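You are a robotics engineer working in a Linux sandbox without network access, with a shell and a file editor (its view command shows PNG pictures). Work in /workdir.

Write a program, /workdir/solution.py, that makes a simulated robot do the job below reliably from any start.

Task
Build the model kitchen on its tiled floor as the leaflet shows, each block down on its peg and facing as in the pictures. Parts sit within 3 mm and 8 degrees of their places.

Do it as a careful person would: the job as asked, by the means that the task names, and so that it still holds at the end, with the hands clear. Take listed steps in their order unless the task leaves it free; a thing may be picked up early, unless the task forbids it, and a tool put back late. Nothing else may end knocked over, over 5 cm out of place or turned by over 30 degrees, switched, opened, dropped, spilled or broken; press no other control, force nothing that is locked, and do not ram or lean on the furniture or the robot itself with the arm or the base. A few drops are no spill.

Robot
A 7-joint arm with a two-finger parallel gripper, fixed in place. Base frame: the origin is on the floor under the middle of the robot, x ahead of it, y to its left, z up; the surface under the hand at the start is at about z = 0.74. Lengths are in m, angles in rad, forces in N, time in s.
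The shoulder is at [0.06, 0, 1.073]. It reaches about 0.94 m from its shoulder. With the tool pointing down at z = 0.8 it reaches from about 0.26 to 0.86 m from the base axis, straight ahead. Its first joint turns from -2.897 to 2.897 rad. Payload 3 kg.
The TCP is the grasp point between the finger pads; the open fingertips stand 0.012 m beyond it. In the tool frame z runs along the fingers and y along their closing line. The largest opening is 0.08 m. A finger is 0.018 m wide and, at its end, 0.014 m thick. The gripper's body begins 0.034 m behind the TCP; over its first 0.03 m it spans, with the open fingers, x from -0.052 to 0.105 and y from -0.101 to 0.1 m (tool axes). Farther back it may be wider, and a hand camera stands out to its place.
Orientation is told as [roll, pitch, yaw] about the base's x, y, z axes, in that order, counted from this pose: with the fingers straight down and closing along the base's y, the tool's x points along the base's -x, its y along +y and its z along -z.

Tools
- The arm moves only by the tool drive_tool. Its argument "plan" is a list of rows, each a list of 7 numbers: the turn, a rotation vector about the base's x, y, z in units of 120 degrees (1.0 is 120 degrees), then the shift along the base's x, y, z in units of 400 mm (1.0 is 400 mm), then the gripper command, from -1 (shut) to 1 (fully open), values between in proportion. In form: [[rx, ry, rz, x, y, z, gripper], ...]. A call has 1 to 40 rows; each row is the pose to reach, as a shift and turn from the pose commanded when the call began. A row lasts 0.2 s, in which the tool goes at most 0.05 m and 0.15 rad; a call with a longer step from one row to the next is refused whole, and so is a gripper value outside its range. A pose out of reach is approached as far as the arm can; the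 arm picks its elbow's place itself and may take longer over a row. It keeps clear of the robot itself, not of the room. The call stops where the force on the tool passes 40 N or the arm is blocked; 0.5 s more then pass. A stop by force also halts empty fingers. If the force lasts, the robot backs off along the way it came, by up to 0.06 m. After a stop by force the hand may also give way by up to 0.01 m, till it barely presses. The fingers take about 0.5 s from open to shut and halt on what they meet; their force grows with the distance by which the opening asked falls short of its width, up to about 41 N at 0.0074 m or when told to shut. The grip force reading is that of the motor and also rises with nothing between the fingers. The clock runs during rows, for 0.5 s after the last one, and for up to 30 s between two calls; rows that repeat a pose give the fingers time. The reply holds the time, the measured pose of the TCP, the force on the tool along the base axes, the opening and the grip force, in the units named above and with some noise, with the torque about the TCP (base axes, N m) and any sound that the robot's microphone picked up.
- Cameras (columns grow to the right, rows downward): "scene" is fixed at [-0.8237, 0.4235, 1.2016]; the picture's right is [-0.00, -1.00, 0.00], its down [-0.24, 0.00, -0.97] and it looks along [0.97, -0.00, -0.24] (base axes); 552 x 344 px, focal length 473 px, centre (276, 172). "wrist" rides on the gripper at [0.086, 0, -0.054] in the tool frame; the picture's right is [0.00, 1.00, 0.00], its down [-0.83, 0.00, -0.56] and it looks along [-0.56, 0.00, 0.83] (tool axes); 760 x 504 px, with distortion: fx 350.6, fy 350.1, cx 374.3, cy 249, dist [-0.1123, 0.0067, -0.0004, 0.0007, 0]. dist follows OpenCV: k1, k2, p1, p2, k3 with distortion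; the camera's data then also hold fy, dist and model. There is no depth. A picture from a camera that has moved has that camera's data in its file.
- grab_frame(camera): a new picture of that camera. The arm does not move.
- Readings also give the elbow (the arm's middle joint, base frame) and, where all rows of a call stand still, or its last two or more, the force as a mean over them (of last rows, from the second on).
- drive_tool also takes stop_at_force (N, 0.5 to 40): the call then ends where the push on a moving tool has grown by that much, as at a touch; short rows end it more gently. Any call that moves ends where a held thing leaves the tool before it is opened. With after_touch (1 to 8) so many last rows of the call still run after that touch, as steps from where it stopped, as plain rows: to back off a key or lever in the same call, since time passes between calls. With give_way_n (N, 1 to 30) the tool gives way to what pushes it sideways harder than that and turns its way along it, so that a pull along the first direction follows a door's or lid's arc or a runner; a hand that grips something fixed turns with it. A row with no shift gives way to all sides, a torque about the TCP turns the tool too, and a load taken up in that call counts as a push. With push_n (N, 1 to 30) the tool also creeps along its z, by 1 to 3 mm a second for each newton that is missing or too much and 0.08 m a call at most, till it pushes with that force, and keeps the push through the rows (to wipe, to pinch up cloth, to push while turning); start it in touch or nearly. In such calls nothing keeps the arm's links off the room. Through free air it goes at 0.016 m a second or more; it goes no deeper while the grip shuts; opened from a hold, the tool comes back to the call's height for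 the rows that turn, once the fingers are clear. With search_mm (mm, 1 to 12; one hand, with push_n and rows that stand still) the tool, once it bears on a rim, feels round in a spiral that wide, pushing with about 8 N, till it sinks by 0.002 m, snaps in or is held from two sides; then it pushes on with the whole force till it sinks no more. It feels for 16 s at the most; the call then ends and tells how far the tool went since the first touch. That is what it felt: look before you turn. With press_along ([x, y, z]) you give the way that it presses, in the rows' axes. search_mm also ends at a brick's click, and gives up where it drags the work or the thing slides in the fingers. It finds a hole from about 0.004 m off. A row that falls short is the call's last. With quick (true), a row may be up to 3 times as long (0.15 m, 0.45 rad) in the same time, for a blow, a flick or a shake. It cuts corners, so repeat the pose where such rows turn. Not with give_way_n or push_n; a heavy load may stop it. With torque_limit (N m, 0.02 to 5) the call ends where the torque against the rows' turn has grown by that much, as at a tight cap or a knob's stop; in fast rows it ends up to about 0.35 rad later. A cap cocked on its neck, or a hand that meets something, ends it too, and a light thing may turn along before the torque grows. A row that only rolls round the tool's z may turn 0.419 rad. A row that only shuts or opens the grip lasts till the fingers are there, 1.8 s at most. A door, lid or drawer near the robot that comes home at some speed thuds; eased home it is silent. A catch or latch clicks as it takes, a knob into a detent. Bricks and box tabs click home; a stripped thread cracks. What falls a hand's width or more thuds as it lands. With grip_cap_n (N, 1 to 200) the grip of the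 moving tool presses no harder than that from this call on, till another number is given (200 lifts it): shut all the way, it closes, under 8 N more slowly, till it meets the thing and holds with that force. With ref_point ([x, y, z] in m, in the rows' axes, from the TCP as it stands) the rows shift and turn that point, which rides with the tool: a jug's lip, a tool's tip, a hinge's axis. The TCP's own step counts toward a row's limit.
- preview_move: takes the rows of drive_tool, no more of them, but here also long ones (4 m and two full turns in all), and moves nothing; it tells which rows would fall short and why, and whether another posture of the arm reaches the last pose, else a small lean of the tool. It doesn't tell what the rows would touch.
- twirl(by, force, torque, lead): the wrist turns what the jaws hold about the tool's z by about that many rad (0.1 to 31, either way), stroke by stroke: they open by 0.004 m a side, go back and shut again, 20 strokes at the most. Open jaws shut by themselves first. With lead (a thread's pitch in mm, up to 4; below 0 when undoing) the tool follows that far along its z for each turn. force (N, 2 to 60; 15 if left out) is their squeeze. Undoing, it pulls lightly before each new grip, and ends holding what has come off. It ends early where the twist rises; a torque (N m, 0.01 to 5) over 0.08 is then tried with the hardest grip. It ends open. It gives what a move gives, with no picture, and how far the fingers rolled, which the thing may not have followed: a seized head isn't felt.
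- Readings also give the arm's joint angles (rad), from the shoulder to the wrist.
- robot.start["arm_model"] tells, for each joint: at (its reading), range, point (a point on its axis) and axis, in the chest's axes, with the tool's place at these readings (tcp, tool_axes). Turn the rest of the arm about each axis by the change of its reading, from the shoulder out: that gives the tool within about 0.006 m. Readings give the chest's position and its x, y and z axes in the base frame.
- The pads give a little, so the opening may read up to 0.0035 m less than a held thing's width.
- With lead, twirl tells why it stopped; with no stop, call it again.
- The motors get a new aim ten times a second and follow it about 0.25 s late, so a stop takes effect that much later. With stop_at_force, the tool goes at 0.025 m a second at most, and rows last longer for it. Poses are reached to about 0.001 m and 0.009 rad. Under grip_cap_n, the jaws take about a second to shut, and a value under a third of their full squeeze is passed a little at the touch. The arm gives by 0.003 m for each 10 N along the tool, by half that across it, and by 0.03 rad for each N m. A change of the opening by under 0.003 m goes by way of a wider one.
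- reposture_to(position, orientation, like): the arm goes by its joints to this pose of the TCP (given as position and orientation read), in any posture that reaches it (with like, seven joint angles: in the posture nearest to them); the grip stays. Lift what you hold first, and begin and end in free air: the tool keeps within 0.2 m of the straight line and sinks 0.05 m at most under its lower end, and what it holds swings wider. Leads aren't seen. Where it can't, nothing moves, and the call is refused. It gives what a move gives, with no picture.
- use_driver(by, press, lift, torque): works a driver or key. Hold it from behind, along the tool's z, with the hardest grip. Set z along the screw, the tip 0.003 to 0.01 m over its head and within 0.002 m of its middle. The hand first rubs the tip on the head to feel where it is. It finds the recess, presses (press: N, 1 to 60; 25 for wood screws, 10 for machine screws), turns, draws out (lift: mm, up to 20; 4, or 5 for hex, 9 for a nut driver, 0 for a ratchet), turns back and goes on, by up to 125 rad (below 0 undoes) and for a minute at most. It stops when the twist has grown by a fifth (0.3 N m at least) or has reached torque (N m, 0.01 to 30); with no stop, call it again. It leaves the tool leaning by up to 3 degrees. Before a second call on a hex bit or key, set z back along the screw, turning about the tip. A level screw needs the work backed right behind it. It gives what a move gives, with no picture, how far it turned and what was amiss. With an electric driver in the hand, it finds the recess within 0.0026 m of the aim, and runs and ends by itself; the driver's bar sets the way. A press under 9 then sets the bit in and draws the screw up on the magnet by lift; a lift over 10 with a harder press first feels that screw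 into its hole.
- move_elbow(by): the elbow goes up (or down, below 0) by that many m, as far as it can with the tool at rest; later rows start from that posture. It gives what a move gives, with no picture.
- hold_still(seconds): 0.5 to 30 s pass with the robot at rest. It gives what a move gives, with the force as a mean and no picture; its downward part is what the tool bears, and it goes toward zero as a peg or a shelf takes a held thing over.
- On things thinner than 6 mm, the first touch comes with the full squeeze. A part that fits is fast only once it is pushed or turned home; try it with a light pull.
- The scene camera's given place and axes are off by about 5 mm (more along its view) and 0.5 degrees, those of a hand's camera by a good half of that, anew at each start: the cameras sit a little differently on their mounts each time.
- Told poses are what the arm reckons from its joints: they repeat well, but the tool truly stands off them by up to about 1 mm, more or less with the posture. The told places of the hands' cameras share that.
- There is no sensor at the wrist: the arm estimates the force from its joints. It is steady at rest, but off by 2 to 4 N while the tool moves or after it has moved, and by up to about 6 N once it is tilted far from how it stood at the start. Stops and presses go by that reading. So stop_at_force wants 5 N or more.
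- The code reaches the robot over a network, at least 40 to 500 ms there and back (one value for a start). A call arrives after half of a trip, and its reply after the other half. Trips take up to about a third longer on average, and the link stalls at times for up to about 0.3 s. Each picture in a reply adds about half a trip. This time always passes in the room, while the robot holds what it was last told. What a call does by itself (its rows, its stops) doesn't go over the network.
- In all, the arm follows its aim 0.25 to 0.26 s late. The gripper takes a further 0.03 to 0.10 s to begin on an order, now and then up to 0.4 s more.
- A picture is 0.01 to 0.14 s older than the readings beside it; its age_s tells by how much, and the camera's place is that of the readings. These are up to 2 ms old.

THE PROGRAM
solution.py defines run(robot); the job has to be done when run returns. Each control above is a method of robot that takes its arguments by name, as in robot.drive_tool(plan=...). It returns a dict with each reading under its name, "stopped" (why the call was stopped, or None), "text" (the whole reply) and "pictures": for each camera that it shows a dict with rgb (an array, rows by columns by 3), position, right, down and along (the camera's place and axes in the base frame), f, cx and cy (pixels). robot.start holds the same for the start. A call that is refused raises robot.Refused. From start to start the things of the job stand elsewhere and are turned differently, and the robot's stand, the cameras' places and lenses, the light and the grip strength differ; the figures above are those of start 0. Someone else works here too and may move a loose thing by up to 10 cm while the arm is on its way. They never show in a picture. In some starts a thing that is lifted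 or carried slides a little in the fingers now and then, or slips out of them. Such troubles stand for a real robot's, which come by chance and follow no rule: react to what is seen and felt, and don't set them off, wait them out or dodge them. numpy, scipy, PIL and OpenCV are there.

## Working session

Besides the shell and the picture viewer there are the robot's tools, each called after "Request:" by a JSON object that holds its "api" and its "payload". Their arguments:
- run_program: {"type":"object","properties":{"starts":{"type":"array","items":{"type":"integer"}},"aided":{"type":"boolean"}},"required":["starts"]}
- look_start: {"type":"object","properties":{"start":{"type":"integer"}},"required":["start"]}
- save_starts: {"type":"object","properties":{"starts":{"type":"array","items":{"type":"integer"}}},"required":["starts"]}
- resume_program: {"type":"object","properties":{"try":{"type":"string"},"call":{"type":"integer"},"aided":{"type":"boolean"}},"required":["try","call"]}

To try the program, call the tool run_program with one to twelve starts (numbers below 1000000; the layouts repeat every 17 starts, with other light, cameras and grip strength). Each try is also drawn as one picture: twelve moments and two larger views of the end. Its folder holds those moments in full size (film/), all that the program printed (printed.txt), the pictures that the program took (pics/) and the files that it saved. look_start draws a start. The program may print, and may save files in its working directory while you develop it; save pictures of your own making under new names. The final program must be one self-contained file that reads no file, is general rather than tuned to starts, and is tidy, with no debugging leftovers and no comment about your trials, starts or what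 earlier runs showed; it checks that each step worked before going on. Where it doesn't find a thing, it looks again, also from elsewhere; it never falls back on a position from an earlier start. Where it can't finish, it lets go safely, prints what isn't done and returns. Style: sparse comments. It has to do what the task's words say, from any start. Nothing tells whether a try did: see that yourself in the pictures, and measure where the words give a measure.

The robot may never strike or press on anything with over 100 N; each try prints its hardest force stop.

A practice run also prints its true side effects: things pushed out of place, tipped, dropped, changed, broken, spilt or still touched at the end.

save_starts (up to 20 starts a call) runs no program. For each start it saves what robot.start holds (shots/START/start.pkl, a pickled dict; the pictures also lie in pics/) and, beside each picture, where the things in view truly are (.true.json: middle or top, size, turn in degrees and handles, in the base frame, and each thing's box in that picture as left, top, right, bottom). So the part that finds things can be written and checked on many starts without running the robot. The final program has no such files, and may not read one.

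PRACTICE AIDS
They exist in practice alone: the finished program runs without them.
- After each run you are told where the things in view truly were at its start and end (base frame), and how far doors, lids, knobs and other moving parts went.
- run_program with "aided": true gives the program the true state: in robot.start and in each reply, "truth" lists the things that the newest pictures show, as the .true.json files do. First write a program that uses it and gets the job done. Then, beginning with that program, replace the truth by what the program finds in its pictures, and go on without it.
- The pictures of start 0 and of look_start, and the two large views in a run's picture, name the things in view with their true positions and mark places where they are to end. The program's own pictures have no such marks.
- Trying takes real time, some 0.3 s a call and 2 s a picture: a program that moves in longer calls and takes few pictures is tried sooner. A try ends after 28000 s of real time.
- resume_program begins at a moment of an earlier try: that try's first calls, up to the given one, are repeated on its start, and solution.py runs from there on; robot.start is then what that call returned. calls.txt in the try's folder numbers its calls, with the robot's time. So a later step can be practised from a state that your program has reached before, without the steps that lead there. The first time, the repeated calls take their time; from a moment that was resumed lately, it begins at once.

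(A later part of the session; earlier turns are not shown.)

```bash
cd /workdir; grep -n -E '^#' runs/024_start65/log.txt | sed -n '/^10[2-9][0-9]:/p;/^11[0-9][0-9]:/p' | cut -c1-150; sed -n 1026,1052p runs/024_start65/log.txt | grep -v '^#' | cut -c1-250
```

```text
1021:# check_hold  =>  share 0.63 d [-1.5  0.1  0.1] rot [-0.   4.3 -0. ]
1028:# lower (18.5,-65.4,67.9 y-0.1 t0.1) => 0.0046 (18.4,-66.0,72.6 y-0.1 t0.1)
1031:# creep [ 0.2  0.5 -0.2]
1032:# check_hold  =>  share 0.65 d [-1.4  0.2  0. ] rot [-0.   4.1 -0. ]
1041:# lower (18.4,-65.3,68.0 y-0.1 t0.1) => 0.0046 (17.9,-65.0,72.6 y-1.4 t0.1)
1044:# check_hold  =>  share 0.72 d [-1.3  0.3 -0.1] rot [-0.   3.7 -0. ]
1051:# lower (18.4,-66.0,68.1 y-0.2 t0.4) => 0.0045 (18.0,-66.2,72.6 y-0.2 t0.5)
1052:# !! put the tap did not go down
1054:# set_down 
1056:# check_hold  =>  share 0.65 d [-1.1  0.3 -0.2] rot [-0.1  4.  -0. ]
1057:# put (169.1,-69.5,-9.1 y-120.0 t0.0) None 0.0150
1061:# check_hold  =>  share 0.71 d [-1.   0.3 -0.2] rot [-0.1  4.  -0. ]
1065:# lower (169.1,-69.5,-9.1 y-120.0 t0.0) => -0.0004 (169.3,-69.7,-9.5 y-120.3 t0.3)
1069:#     refit (170.5,-70.6,-9.1 y-120.6 t0.0) 0.7128
1070:#     refit (170.5,-70.6,-9.1 y-120.6 t0.0) 0.7128
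1071:# take <tap (170.5,-70.6,-9.1 y-120.6 t0.0) riv0> grasp(w14 c0.32 at[ 0. -0. 10.] z[ 0.  0. -1.] x[ 0. -1. -0.])
1075:#     refit (171.5,-69.9,-9.1 y-120.9 t0.0) 0.7588
1076:#     refit (171.2,-70.0,-8.9 y-121.4 t0.0) 0.6325
1083:# check_hold  =>  share 0.73 d [-0.1  0.7  0.3] rot [0.  0.2 0. ]
1084:# put (16.5,-65.0,67.9 y-0.0 t0.0) slot
1087:# check_hold  =>  share 0.79 d [-0.   0.7 -0.2] rot [-0.   0.7  0. ]
1092:# lower (16.4,-65.5,68.1 y-0.4 t0.1) => 0.0067 (16.6,-65.2,74.8 y-0.4 t0.4)
1095:# check_hold  =>  share 0.84 d [-0.   0.8 -0.1] rot [-0.   1.2 -0. ]
1100:# lower (16.5,-65.5,68.3 y-0.4 t0.2) => 0.0057 (16.5,-66.2,74.0 y-0.4 t0.1)
1103:# check_hold  =>  share 0.82 d [-0.1  0.8  0. ] rot [-0.   1.7 -0.1]
1109:# lower (16.2,-65.0,68.5 y-0.3 t0.1) => 0.0002 (15.5,-67.4,68.7 y-0.4 t0.2)
1113:# misfit <tap (16.5,-65.0,67.9 y-0.0 t0.0) riv0>  => (16.7,-65.5,67.4 y0.2 t0.7) 0.6798 0.0008 
1114:# inspect <scale (360.5,231.8,-19.2 y-122.8 t1.6) riv6>
1121:# creep [ 0.7 -0.  -0. ]
1122:#     find_small 1.2486 <scale (359.8,231.6,-19.7 y-124.2 t1.0) riv6>
1123:#     refind_small (359.9,231.6,-19.7 y-122.2 t0.4) 0.8000
1124:#     orient scale [-0.   0.   5.9  5.9 23.7]
1128:#     refit (360.1,232.7,-20.2 y-122.4 t0.0) 0.8709
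1129:#     refit (360.0,232.1,-19.7 y-123.6 t0.0) 0.8091
1130:#     orient scale [-0.   0.   8.4  8.4 37. ]
1133:#     refit (360.9,231.9,-20.2 y-122.3 t0.0) 0.8490
1134:#     refit (359.9,231.9,-19.6 y-122.3 t0.0) 0.8313
1135:#     orient scale [-0.   0.  11.  11.  45.5]
1136:# take <scale (360.1,231.9,-19.1 y-123.0 t4.1) riv0> grasp(w26 c0.22 at[-0.  0. 12.] z[-0.5   0.   -0.87] x[-0.9  0.   0.5])
1140:# creep [ 0.6 -0.1  0.5]
1141:#     refit (360.8,231.2,-19.9 y-122.2 t0.0) 0.9423
1142:#     refit (360.7,231.3,-20.0 y-122.2 t0.0) 0.7459
1149:# creep [ 0.6 -0.1  1.4]
1150:# check_hold  =>  share 0.66 d [-2.4  0.4 -0.5] rot [ 0.1 -3.1 -0. ]
1151:# put (259.0,50.6,-10.2 y-0.0 t0.0) None
1155:# check_hold  =>  share 0.70 d [-1.8  0.5 -0.7] rot [ 0.1 -2.9  0. ]
1159:# lower (259.0,50.6,-10.2 y-0.0 t0.0) => -0.0002 (259.3,50.9,-10.3 y0.4 t0.4)
1163:# creep [0.3 0.8 0.3]
1164:#     refit (257.8,51.0,-9.9 y0.0 t0.0) 0.9130
1165:#     refit (257.8,51.0,-9.9 y0.0 t0.0) 0.9130
1166:# take <scale (257.8,51.0,-9.9 y0.0 t0.0) riv0> grasp(w24 c0.42 at[ 0. -0.  9.] z[ 0.  0. -1.] x[ 0. -1. -0.])
1169:#     refit (256.7,50.8,-10.1 y0.4 t0.0) 0.7423
1170:#     refit (257.7,50.9,-10.3 y-0.4 t0.0) 0.6547
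1177:# check_hold  =>  share 0.67 d [ 0.1  0.6 -0.6] rot [ 0.  -0.3 -0. ]
1178:# put (-80.5,-45.5,66.9 y-0.0 t0.0) slot
1181:# check_hold  =>  share 0.61 d [ 0.1  0.6 -0.7] rot [-0.  -0.1 -0. ]
1188:# lower (-80.6,-45.2,66.7 y-0.7 t0.1) => 0.0009 (-81.2,-45.1,67.6 y-0.5 t0.2)
1192:# misfit <scale (-80.5,-45.5,66.9 y-0.0 t0.0) riv0>  => (-80.9,-45.2,66.4 y0.1 t0.2) 0.8506 0.0007 
1193:# check_kitchen 
  628 t=1517 cpu=248 n=17 {'stop_at_force': 7} [0.4242, 0.3114, 0.848] w 0.0135 F [0.2, 1.1, 1.8] q -0.1 0.3 0.8 2.4 -0.4 0.6 -2.9 stopped in row 5: the force on the tool changed by as much as was asked; th 
  629 t=1518 cpu=248 n=14 {'stop_at_force': 7} [0.4242, 0.3114, 0.848] w 0.0135 F [0.2, 0.4, 2.9] q -0.1 0.3 0.8 2.4 -0.4 0.6 -2.9 stopped in row 4: the force on the tool changed by as much as was asked; th 
  630 t=1520 cpu=248 n=3  [0.4242, 0.3121, 0.8615] w 0.0135 F [-1.0, 0.5, 0.9] q -0.1 0.3 0.8 2.4 -0.4 0.6 -3.0  
  631 pic 162
  632 t=1522 cpu=248 n=4 {'stop_at_force': 8} [0.4241, 0.3127, 0.8521] w 0.0135 F [-0.5, -0.1, 0.8] q -0.1 0.3 0.8 2.4 -0.4 0.6 -2.9  
  633 t=1523 cpu=248 n=1 {'stop_at_force': 8} [0.4245, 0.3115, 0.8525] w 0.0135 F [-0.2, -0.6, 0.9] q -0.1 0.3 0.8 2.4 -0.4 0.6 -2.9  
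  634 t=1525 cpu=248 n=2  [0.4244, 0.3116, 0.8525] w 0.0135 F [-0.3, -0.4, 1.3] q -0.1 0.3 0.8 2.4 -0.4 0.6 -2.9  
  635 t=1526 cpu=248 n=2  [0.4252, 0.3122, 0.8516] w 0.0135 F [0.1, 0.2, 1.5] q -0.1 0.3 0.8 2.4 -0.4 0.6 -2.9  
  636 t=1527 cpu=248 n=2  [0.4241, 0.312, 0.8528] w 0.0135 F [0.1, 0.3, 1.4] q -0.1 0.3 0.8 2.4 -0.4 0.6 -2.9  
  637 t=1529 cpu=248 n=17 {'stop_at_force': 7} [0.4241, 0.3122, 0.8482] w 0.0135 F [0.0, 0.5, 1.9] q -0.1 0.3 0.8 2.4 -0.4 0.6 -2.9 stopped in row 5: the force on the tool changed by as much as was asked; th 
  638 t=1531 cpu=248 n=14 {'stop_at_force': 7} [0.4243, 0.3122, 0.8481] w 0.0135 F [-0.8, 0.5, 2.9] q -0.1 0.3 0.8 2.4 -0.4 0.6 -2.9 stopped in row 3: the force on the tool changed by as much as was asked; th 
  639 t=1548 cpu=248 n=3 {'push_n': 9, 'search_mm': 4, 'press_along': [0, 0, -1]} [0.4244, 0.3124, 0.8479] w 0.0135 F [-0.4, 2.5, 8.6] q -0.1 0.3 0.8 2.4 -0.4 0.6 -2.9  
  640 t=1550 cpu=248 n=4  [0.4244, 0.31, 0.8582] w 0.0135 F [-0.4, 0.3, 0.1] q -0.1 0.3 0.8 2.4 -0.4 0.6 -3.0  
  641 pic 163
  642 t=1553 cpu=249 n=3 {'stop_at_force': 8} [0.4246, 0.3103, 0.852] w 0.0135 F [-0.1, 1.5, 0.4] q -0.1 0.3 0.8 2.4 -0.4 0.6 -2.9  
  643 t=1554 cpu=249 n=1 {'stop_at_force': 8} [0.4239, 0.3109, 0.852] w 0.0135 F [0.3, 1.5, 0.3] q -0.1 0.3 0.8 2.4 -0.4 0.6 -2.9  
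  644 t=1555 cpu=249 n=2  [0.4239, 0.311, 0.852] w 0.0135 F [0.3, 1.1, 0.4] q -0.1 0.3 0.8 2.4 -0.4 0.6 -2.9  
  645 t=1557 cpu=249 n=16 {'stop_at_force': 7} [0.4236, 0.3118, 0.8479] w 0.0135 F [-0.2, 0.3, 1.4] q -0.1 0.3 0.8 2.4 -0.4 0.6 -2.9 stopped in row 6: the force on the tool changed by as much as was asked; th 
  646 t=1559 cpu=249 n=14 {'stop_at_force': 7} [0.4237, 0.3117, 0.8479] w 0.0135 F [-0.1, -0.5, 2.3] q -0.1 0.3 0.8 2.4 -0.4 0.6 -2.9 stopped in row 3: the force on the tool changed by as much as was asked; th 
  647 t=1576 cpu=249 n=3 {'push_n': 9, 'search_mm': 4, 'press_along': [0, 0, -1]} [0.4234, 0.3114, 0.8478] w 0.0135 F [1.8, 0.4, 8.2] q -0.1 0.3 0.8 2.4 -0.5 0.6 -2.9  
```

```bash
cd /workdir; wc -l src/*.py; cat /tmp/plan.out | tail -40; pgrep -af plan.py; cat dev/ed.py
```

```text
   172 src/00_head.py
    23 src/10_parts.py
   287 src/20_view.py
   116 src/25_bench.py
   152 src/28_kinds.py
   317 src/30_find.py
    80 src/35_chain.py
   171 src/40_arm.py
   295 src/45_plan.py
   256 src/50_scout.py
   246 src/60_job.py
  2115 total
9205 /bin/bash dev/all.sh dev/plan.py
9207 /bin/bash dev/all.sh dev/plan.py
def sub(p,a,b,n=1):
    s=open(p).read(); assert a in s,(p,a); open(p,'w').write(s.replace(a,b) if n==0 else s.replace(a,b,n))
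def span(p,a,b=None):
    s=open(p).read(); i=s.index(a); return s[i:s.index(b,i)] if b else s[i:]
def rep(p,a,b,new): sub(p,span(p,a,b),new)
import glob
HEAD,PARTS,VIEW,BENCH,KINDS,FIND,CHAIN,ARM,PLAN,SCOUT,JOB=sorted(glob.glob('/workdir/src/*.py'))
```

```bash
cd /workdir; cat src/00_head.py src/35_chain.py src/40_arm.py
```

```text
"""Builds the model kitchen of the leaflet on its tiled floor."""
import collections
import contextlib
import copy
import functools
import itertools
import math

import cv2
import numpy as np
from scipy import ndimage, special
from scipy.spatial.transform import Rotation

cv2.setNumThreads(1)

MM = 0.001
UP = np.array([0.0, 0.0, 1.0])
CORNERS = np.array(list(itertools.product((-1.0, 1.0), repeat=3)))


class Mishap(Exception):
    """A step did not work, and is to be tried again."""


class Unfinished(Exception):
    """The job can't be finished."""


# ---------------------------------------------------------------- geometry

def unit(v):
    return v / np.maximum(np.linalg.norm(v, axis=-1, keepdims=True), 1e-12)


def wrap(angle):
    return (angle + math.pi) % (2 * math.pi) - math.pi


def turn(w):
    return Rotation.from_rotvec(w).as_matrix()


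def turn_z(angle):
    return turn(np.multiply.outer(angle, UP))


def turn_vector(R):
    return Rotation.from_matrix(R).as_rotvec()


def pose(R=np.eye(3), p=(0.0, 0.0, 0.0)):
    R, p = np.asarray(R), np.asarray(p)
    T = np.zeros(np.broadcast_shapes(R.shape[:-2], p.shape[:-1]) + (4, 4))
    T[..., :3, :3], T[..., :3, 3], T[..., 3, 3] = R, p, 1.0
    return T


def inverse(T):
    R = np.swapaxes(T[..., :3, :3], -1, -2)
    return pose(R, -(R @ T[..., :3, 3:])[..., 0])


def apply(T, points):
    return np.asarray(points) @ np.swapaxes(T[..., :3, :3], -1, -2) + (T[:3, 3] if T.ndim == 2 else T[..., None, :3, 3])


def shifted(T, by):
    return pose(T[..., :3, :3], T[..., :3, 3] + by)


def backed(T, by):
    return shifted(T, -by * T[..., :3, 2])


def twisted(T, step, about):
    """T turned by step[3:] about a point and then shifted by step[:3]."""
    R = turn(step[..., 3:])
    return pose(R, about + step[..., :3] - R @ about) @ T


def grid(*axes):
    return np.stack(np.meshgrid(*axes, indexing="ij"), -1)


def heading(T):
    return math.atan2(T[1, 0], T[0, 0])


def angle_between(A, B):
    return float(np.linalg.norm(turn_vector(A[:3, :3] @ B[:3, :3].T)))


def distance(A, B):
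    return np.linalg.norm(A[..., :3, 3] - B[..., :3, 3], axis=-1)


class Boxes:
    """Oriented boxes: their poses (n, 4, 4) and half sizes (n, 3)."""

    def __init__(self, poses=(), halves=()):
        self.poses = np.reshape(poses, (-1, 4, 4))
        self.halves = np.reshape(halves, (-1, 3))

    @staticmethod
    def spanning(spans):
        spans = np.reshape(spans, (-1, 3, 2)) * MM
        return Boxes(pose(p=spans.mean(2)), np.abs(spans[..., 1] - spans[..., 0]) / 2)

    def __add__(self, other):
        return Boxes(np.concatenate([self.poses, other.poses]), np.concatenate([self.halves, other.halves]))

    def __len__(self):
        return len(self.halves)

    def __getitem__(self, index):
        return Boxes(self.poses[index], self.halves[index])

    def moved(self, T):
        return Boxes(T @ self.poses, self.halves)

    def grown(self, by):
        return Boxes(self.poses, self.halves + by)

    def corners(self):
        return apply(self.poses, CORNERS * self.halves[:, None]).reshape(-1, 3)

    def local(self, points):
        return (points - self.poses[:, None, :3, 3]) @ self.poses[:, :3, :3]

    def contain(self, points):
        return (np.abs(self.local(points)) <= self.halves[:, None]).all(2).any(0)

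    def hide(self, eye, points):
        """Which of the points lie behind or inside a box, as seen from the eye."""
        middle = points.mean(0)
        sight, to_box = middle - eye, self.poses[:, :3, 3] - eye
        along = np.clip(to_box @ sight / (sight @ sight), 0, 1)
        spread = np.linalg.norm(points - middle, axis=1).max()
        near = self[np.linalg.norm(to_box - along[:, None] * sight, axis=1) < spread + np.linalg.norm(self.halves, axis=1)]
        start = near.local(eye[None])
        step = 1 / (near.local(points) - start + 1e-12)
        centre, width = -start * step, np.abs(near.halves[:, None] * step)
        low, high = centre - width, centre + width
        enter = np.maximum(np.maximum(low[..., 0], low[..., 1]), low[..., 2])
        leave = np.minimum(np.minimum(high[..., 0], high[..., 1]), high[..., 2])
        return ((enter < leave) & (enter < 1) & (leave > 0)).any(0)

    def clearance(self, placements, others, cap=0.03):
        """For each placement of these boxes, a lower bound of their distance from the others."""
        result = np.full(len(placements), cap)
        mine = placements[:, None] @ self.poses
        offset = others.local(mine[..., :3, 3].reshape(-1, 3))
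        rough = np.linalg.norm(np.maximum(np.abs(offset) - others.halves[:, None], 0), axis=2)
        j, k = np.nonzero(rough < np.tile(np.linalg.norm(self.halves, axis=1), len(placements)) + cap)
        for s in range(0, len(j), 20000):
            jj, kk = j[s:s + 20000], k[s:s + 20000]
            R = np.swapaxes(others.poses[jj, :3, :3], 1, 2) @ mine.reshape(-1, 4, 4)[kk, :3, :3]
            t, a, b, A = offset[jj, kk], others.halves[jj], self.halves[kk % len(self)], np.abs(R)
            gap = np.maximum((np.abs(t) - a - (A @ b[..., None])[..., 0]).max(1),
                             (np.abs((t[:, None] @ R)[:, 0]) - b - (a[:, None] @ A)[:, 0]).max(1))
            u, v = [1, 2, 0], [2, 0, 1]
            cross = (np.abs(t[:, v, None] * R[:, u] - t[:, u, None] * R[:, v])
                     - a[:, u, None] * A[:, v] - a[:, v, None] * A[:, u]
                     - b[:, None, u] * A[:, :, v] - b[:, None, v] * A[:, :, u])
            sine = np.sqrt(np.maximum(1 - R * R, 1e-9))
            gap = np.maximum(gap, np.where(sine > 0.02, cross / sine, -1.0).max((1, 2)))
            np.minimum.at(result, kk // len(self), gap)
        return result


def join(groups):
    return sum(groups, Boxes())


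# ---------------------------------------------------------------- the arm

TOOL_DOWN = np.diag([-1.0, 1.0, -1.0])
WIDEST = 0.08
TIP = 0.0123
BODY = Boxes.spanning([(-23, 23, -101, 101, -62, -34), (-32, 32, -104, 104, -108, -62), (-52, -23, -17, 17, -81, -43),
                       (30, 75, -6, 6, -97, -68), (73, 110, -14, 14, -83, -46), (-45, 45, -86, 104, -146, -108),
                       (-48, 48, -48, 48, -290, -146)])
# Balls round the forearm: back from the wrist, along the wrist's axis, and their radius.
FOREARM = MM * np.array([(0, 0, 60), (0, 80, 58), (35, 83, 56), (70, 85, 55), (140, 60, 60), (200, 20, 70), (300, 0, 80)])


def fingers(opening, travel=0.0):
    w = opening / 2 / MM
    return Boxes.spanning([(-x, x, s * (w + a), s * (w + b + travel / MM), z0, z1) for s in (-1, 1) for x, a, b, z0, z1 in
                           ((9, 0, 14.5, -6, TIP / MM), (10, 4, 21, -14, -5), (11, 9, 27, -34, -14))])


def hand(opening):
    return BODY + fingers(opening)


def reading_pose(reply):
    return pose(Rotation.from_euler("xyz", reply["orientation"]).as_matrix() @ TOOL_DOWN, reply["position"])


class Chain:
    """The arm's kinematics, for many poses at once."""

    def __init__(self, start):
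        model, chest = start["arm_model"], pose(np.transpose(start["chest axes"]), start["chest position"])
        self.at, self.range = np.array(model["at"]), np.array(model["range"])
        self.range[3, 0] = 0.66
        self.points, self.axes = apply(chest, model["point"]), np.array(model["axis"]) @ chest[:3, :3].T
        self.tool = chest @ pose(np.transpose(model["tool_axes"]), model["tcp"])
        self.shoulder = self.points[1]

    def forward(self, q):
        R, p, points, axes = np.eye(3), np.zeros((len(q), 3)), [], []
        for point, axis, angle in zip(self.points, self.axes, (q - self.at).T):
            points.append(p + R @ point)
            axes.append(np.broadcast_to(R @ axis, p.shape))
            K = np.cross(np.eye(3), axis)
            R = R @ (np.eye(3) + np.sin(angle)[:, None, None] * K + (1 - np.cos(angle))[:, None, None] * (K @ K))
            p = points[-1] - R @ point
        return pose(R, p) @ self.tool, np.stack(points, 1), np.stack(axes, 1)

    def bearing(self, T):
        offset = T[..., :3, 3] - self.shoulder
        return np.arctan2(offset[..., 1], offset[..., 0])

    def split(self, T):
        """An orientation as a turn about the vertical, within the wrist's range, and a lean after it."""
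        z = T[..., :3, 2]
        lean = unit(np.cross(-UP, z)) * np.arccos(np.clip(-z[..., 2:], -1, 1))
        upright = turn(-lean) @ T[..., :3, :3] @ TOOL_DOWN
        middle = self.bearing(T) - self.range[6].mean()
        return middle + wrap(np.arctan2(upright[..., 1, 0], upright[..., 0, 0]) - middle), lean

    def solve(self, T):
        """For each pose: how far the joints stay from their ends (below 0: out of reach), and the arm's points."""
        q = np.tile([0.0, 0.55, 0.0, 1.7, 0.0, 0.9, 0.0], (len(T), 1))
        q[:, 0] = self.bearing(T)
        q[:, 6] = q[:, 0] - self.split(T)[0]
        ease = np.array([1.0, 1.0, 0.25, 1.0, 0.6, 1.0, 1.0])
        for i in range(16):
            now, points, axes = self.forward(q)
            error = np.hstack([T[:, :3, 3] - now[:, :3, 3], 0.3 * turn_vector(T[:, :3, :3] @ np.swapaxes(now[:, :3, :3], 1, 2))])
            J = np.concatenate([np.cross(axes, now[:, None, :3, 3] - points), 0.3 * axes], 2)
            pull = -q * np.array([0, 0, 0.5, 0, 0.2, 0, 0]) * (i < 12)
            gram = np.swapaxes(J, 1, 2) @ (J * ease[:, None]) + np.eye(6) * (2e-3 if i < 4 else 5e-5)
            rest = error - (pull[:, None] @ J)[:, 0]
            q = q + np.clip(pull + ease * (J @ np.linalg.solve(gram, rest[..., None]))[..., 0], -0.4, 0.4)
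            q[:, 3] = np.maximum(q[:, 3], 0.55)
        # Where the tool comes into line with the forearm the wrist turns over, unless it goes straight through.
        wrist = np.maximum(q[:, 5] * np.cos(q[:, 4]), np.where((np.abs(q[:, 4]) < 0.6) & (q[:, 5] > -0.3), 0.045, -1))
        slack = np.minimum(np.minimum(q - self.range[:, 0], self.range[:, 1] - q).min(1), wrist)
        return np.where(np.linalg.norm(error, axis=1) < 0.002, slack, -1.0), points


def between(A, B, step, angle):
    """Poses from A (left out) straight to B."""
    shift, w = B[:3, 3] - A[:3, 3], turn_vector(B[:3, :3] @ A[:3, :3].T)
    n = max(1, math.ceil(max(np.linalg.norm(shift) / step, np.linalg.norm(w) / angle)))
    f = np.arange(1, n + 1)[:, None] / n
    return pose(turn(f * w) @ A[:3, :3], A[:3, 3] + f * shift)


def upper_hull(values):
    x = np.arange(len(values))
    for i, j in itertools.combinations(x, 2):
        values = np.where((x > i) & (x < j), np.maximum(values, np.interp(x, (i, j), values[[i, j]])), values)
    return values


class Arm:
    """Moves the tool in the frame in which the hand's camera is told, which differs a little from the readings'."""

    def __init__(self, robot):
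        self.robot, self.chain = robot, Chain(robot.start)
        self.grip, self.load = WIDEST, Boxes()
        self.offset, self.mount, self.grey = np.zeros(3), np.eye(4), None
        self.read(robot.start)
        self.camera = inverse(self.T) @ View(robot.start["pictures"]["wrist"]).told

    def read(self, reply):
        self.T = shifted(reading_pose(reply), self.offset)
        self.width, self.stopped, self.joints = reply["width"], reply["stopped"], np.array(reply["joint angles"])

    def rows(self, poses):
        turns = turn_vector(poses[:, :3, :3] @ self.T[:3, :3].T) / math.radians(120)
        grip = np.full(len(poses), np.clip(2 * self.grip / WIDEST - 1, -1, 1))
        return np.column_stack([turns, (poses[:, :3, 3] - self.T[:3, 3]) / 0.4, grip]).tolist()

    def follow(self, path, step=0.04, **options):
        """Goes straight from pose to pose; False if the arm was stopped on the way or fell short."""
        path = [self.T] + list(path)
        todo = np.concatenate([between(A, B, step, min(0.12, 4 * step)) for A, B in zip(path, path[1:])])
        while len(todo):
            turned = np.linalg.norm(turn_vector(todo[:40, :3, :3] @ self.T[:3, :3].T), axis=1) > 2.8
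            n = int(np.argmax(turned)) if turned.any() else len(turned)
            self.read(self.robot.drive_tool(plan=self.rows(todo[:n]), **options))
            short = np.linalg.norm(self.T[:3, 3] - todo[n - 1, :3, 3]) > 0.008 or angle_between(self.T, todo[n - 1]) > 0.028
            if self.stopped or short:
                return False
            todo = todo[n:]
        return True

    def set_grip(self, opening, **options):
        self.grip = opening
        self.read(self.robot.drive_tool(plan=self.rows(self.T[None]), **options))

    def creep(self, target, step):
        """Goes slowly to a pose; False if something is in the way."""
        return any(self.follow([target], step, stop_at_force=8) or distance(self.T, target) < 0.0012 for _ in range(2))

    def touch(self, depth):
        """Goes down until the tool meets something; True if it did."""
        self.follow([shifted(self.T, -depth * UP)], 0.0015, stop_at_force=7)
        return bool(self.stopped)

    def settle(self, target, point):
        """Corrects the tool's pose until a point that rides on it is where it should be."""
        for _ in range(3):
            error = apply(target, point) - apply(self.T, point)
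            if np.linalg.norm(error[:2]) > 0.0004:
                self.follow([shifted(self.T, error)] * 2)

    def feel_for_hole(self):
        self.read(self.robot.drive_tool(plan=self.rows(np.array([self.T] * 3)), push_n=9, search_mm=4, press_along=[0, 0, -1]))

    def shape(self):
        return hand(self.width) + self.load

    def straighten(self):
        """Brings the arm back to the posture that the plans assume: the elbow up and the wrist not turned over."""
        points = self.chain.forward(self.joints[None])[1][0] - self.chain.shoulder
        if abs(unit(np.cross(points[5], UP)) @ points[3]) > 0.05:
            self.read(self.robot.move_elbow(by=0.3))
        if abs(self.joints[2]) > 1.2 or self.joints[3] < 0.5 or abs(self.joints[4]) > 1.9 or self.joints[5] < -0.35:
            self.follow([shifted(self.T, max(self.chain.shoulder[2] - 0.03 - self.T[2, 3], 0) * UP)])
            base, _, twist, *_, roll = self.joints
            self.go_by_joints((base, 0.4, twist, 1.5, 0, 1.64 - 0.4 * math.cos(twist), roll))
            self.go_by_joints((np.clip(base + twist, -1.6, 1.6), 0.4, 0, 1.5, 0, 1.24, roll))

    def go_by_joints(self, goal):
        way = goal - self.joints
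        hops = math.ceil(np.abs(way).max() / 0.9)
        for joints in self.joints + np.arange(1, hops + 1)[:, None] / hops * way:
            T = self.chain.forward(joints[None])[0][0]
            angles = Rotation.from_matrix(T[:3, :3] @ TOOL_DOWN).as_euler("xyz")
            with contextlib.suppress(self.robot.Refused):
                self.read(self.robot.reposture_to(position=T[:3, 3].tolist(), orientation=angles.tolist(), like=joints.tolist()))

    def travel(self, target, obstacles, opening):
        """Goes clear of the obstacles to a pose; False if there is no way or the arm did not get there."""
        self.straighten()
        shape = self.shape() if len(self.load) else hand(min(opening, self.width)) + fingers(max(opening, self.width))
        path = self.route(self.T, target, shape, obstacles)
        if path is None:
            return False
        self.grip = opening
        return self.follow(path[np.r_[0, :len(path) - 1, -2, -1, -1]])

    def look(self):
        blind = fingers(self.width).moved(inverse(self.camera))
        view = View(self.robot.grab_frame(camera="wrist")["pictures"]["wrist"], self.mount, blind, self.grey)
        view.reading = shifted(self.T, -self.offset)
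        return view

    def adopt(self, views, mount, grey):
        """Takes over a calibration, and finds the offset of the readings from the same views."""
        A = np.vstack([np.hstack([view.reading[:3, :3], np.eye(3)[:, :2]]) for view in views])
        x = np.linalg.lstsq(A, np.concatenate([view.told[:3, 3] - view.reading[:3, 3] for view in views]), rcond=None)[0]
        R = Rotation.from_matrix([view.reading[:3, :3].T @ view.told[:3, :3] for view in views]).mean().as_matrix()
        self.T = shifted(self.T, np.r_[x[3:], 0] - self.offset)
        self.camera, self.offset, self.mount, self.grey = pose(R, x[:3]), np.r_[x[3:], 0], mount, grey
        for view in views:
            view.grey = grey

    def aimed(self, eyes, targets, bearings):
        """Tool poses that put the camera at the eyes, with the targets in the middle of its picture."""
        along = unit(targets - eyes)
        right = np.stack([-np.sin(bearings), np.cos(bearings), 0 * bearings], -1)
        right = unit(right - along * (along * right).sum(-1, keepdims=True))
        return pose(np.stack([right, np.cross(along, right), along], -1), eyes) @ inverse(self.camera)

    def room(self, poses, obstacles):
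        """For each pose: the joints' slack, and how far the wrist and forearm stay from the obstacles."""
        slack, points = self.chain.solve(poses)
        if not len(obstacles):
            return slack, np.ones(len(poses))
        spots = np.stack([points[:, 5] + f * (points[:, 3] - points[:, 5]) for f in (0, 0.25, 0.5)], 1)
        beyond = np.maximum(np.abs(obstacles.local(spots.reshape(-1, 3))) - obstacles.halves[:, None], 0)
        return slack, np.linalg.norm(beyond, axis=2).min(0).reshape(-1, 3).min(1) - 0.08

    def arc(self, A, B):
        """Poses from A to B, turning the way that the wrist allows."""
        (yaw0, lean0), (yaw1, lean1) = self.chain.split(A), self.chain.split(B)
        turning = abs(yaw1 - yaw0) + np.linalg.norm(lean1 - lean0)
        f = np.linspace(0, 1, 2 + int(max(np.linalg.norm(B[:3, 3] - A[:3, 3]) / 0.03, turning / 0.115)))[:, None]
        line = pose(p=A[:3, 3] + f * (B[:3, 3] - A[:3, 3]))
        bearings = self.chain.bearing(line)
        yaws = bearings + np.linspace(yaw0 - bearings[0], yaw1 - bearings[-1], len(f))
        return line @ pose(turn(lean0 + f * (lean1 - lean0)) @ turn_z(yaws) @ TOOL_DOWN)

    def route(self, A, B, shape, obstacles, margin=0.014):
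        """The lowest clear way from A to B for a shape that rides on the tool, or None."""
        line = self.arc(A, B)
        lifts = np.r_[0:0.06:0.01, 0.06:0.4:0.02]
        lifted = shifted(line[:, None], lifts[:, None] * UP)
        gaps = shape.clearance(lifted.reshape(-1, 4, 4), obstacles, margin).reshape(len(line), -1)
        near_end = np.linalg.norm(line[:, None, :3, 3] - line[[0, -1], :3, 3], axis=2) / 0.05
        near_end = near_end + np.linalg.norm(line[:, None, :2, 0] - line[[0, -1], :2, 0], axis=2) / 0.5
        wanted = np.minimum(margin, (gaps[[0, -1], 0] + near_end * margin).min(1))
        blocked = gaps < wanted[:, None] - 0.002
        heights = np.where(blocked, lifts + np.gradient(lifts), 0).max(1)
        heights = upper_hull(line[:, 2, 3] + ndimage.maximum_filter1d(heights, 3)) - line[:, 2, 3]
        for end in (0, -1):
            if gaps[end, lifts <= heights[end]].min() < min(gaps[end, 0], 0.003) - 0.002:
                return None
        inward = unit((self.chain.shoulder - line[:, :3, 3]) * (1, 1, 0)) * np.sin(np.linspace(0, math.pi, len(line)))[:, None]
        for rise, pull in ((0, 0), (0.05, 0), (0.1, 0), (0.05, 0.06), (0.1, -0.06), (0.12, 0.12), (0.2, 0), (0.2, -0.12)):
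            path = shifted(line, (heights + rise)[:, None] * UP + pull * inward)
            slack, gap = self.room(path, obstacles)
            clear = not pull or (shape.clearance(path, obstacles, margin) >= wanted - 0.002).all()
            if clear and slack.min() >= min(0.05, *slack[[0, -1]]) - 0.004 > -0.03 and gap.min() > min(0, *gap[[0, -1]]) - 0.005:
                return np.concatenate([path, B[None]])
        return None
```

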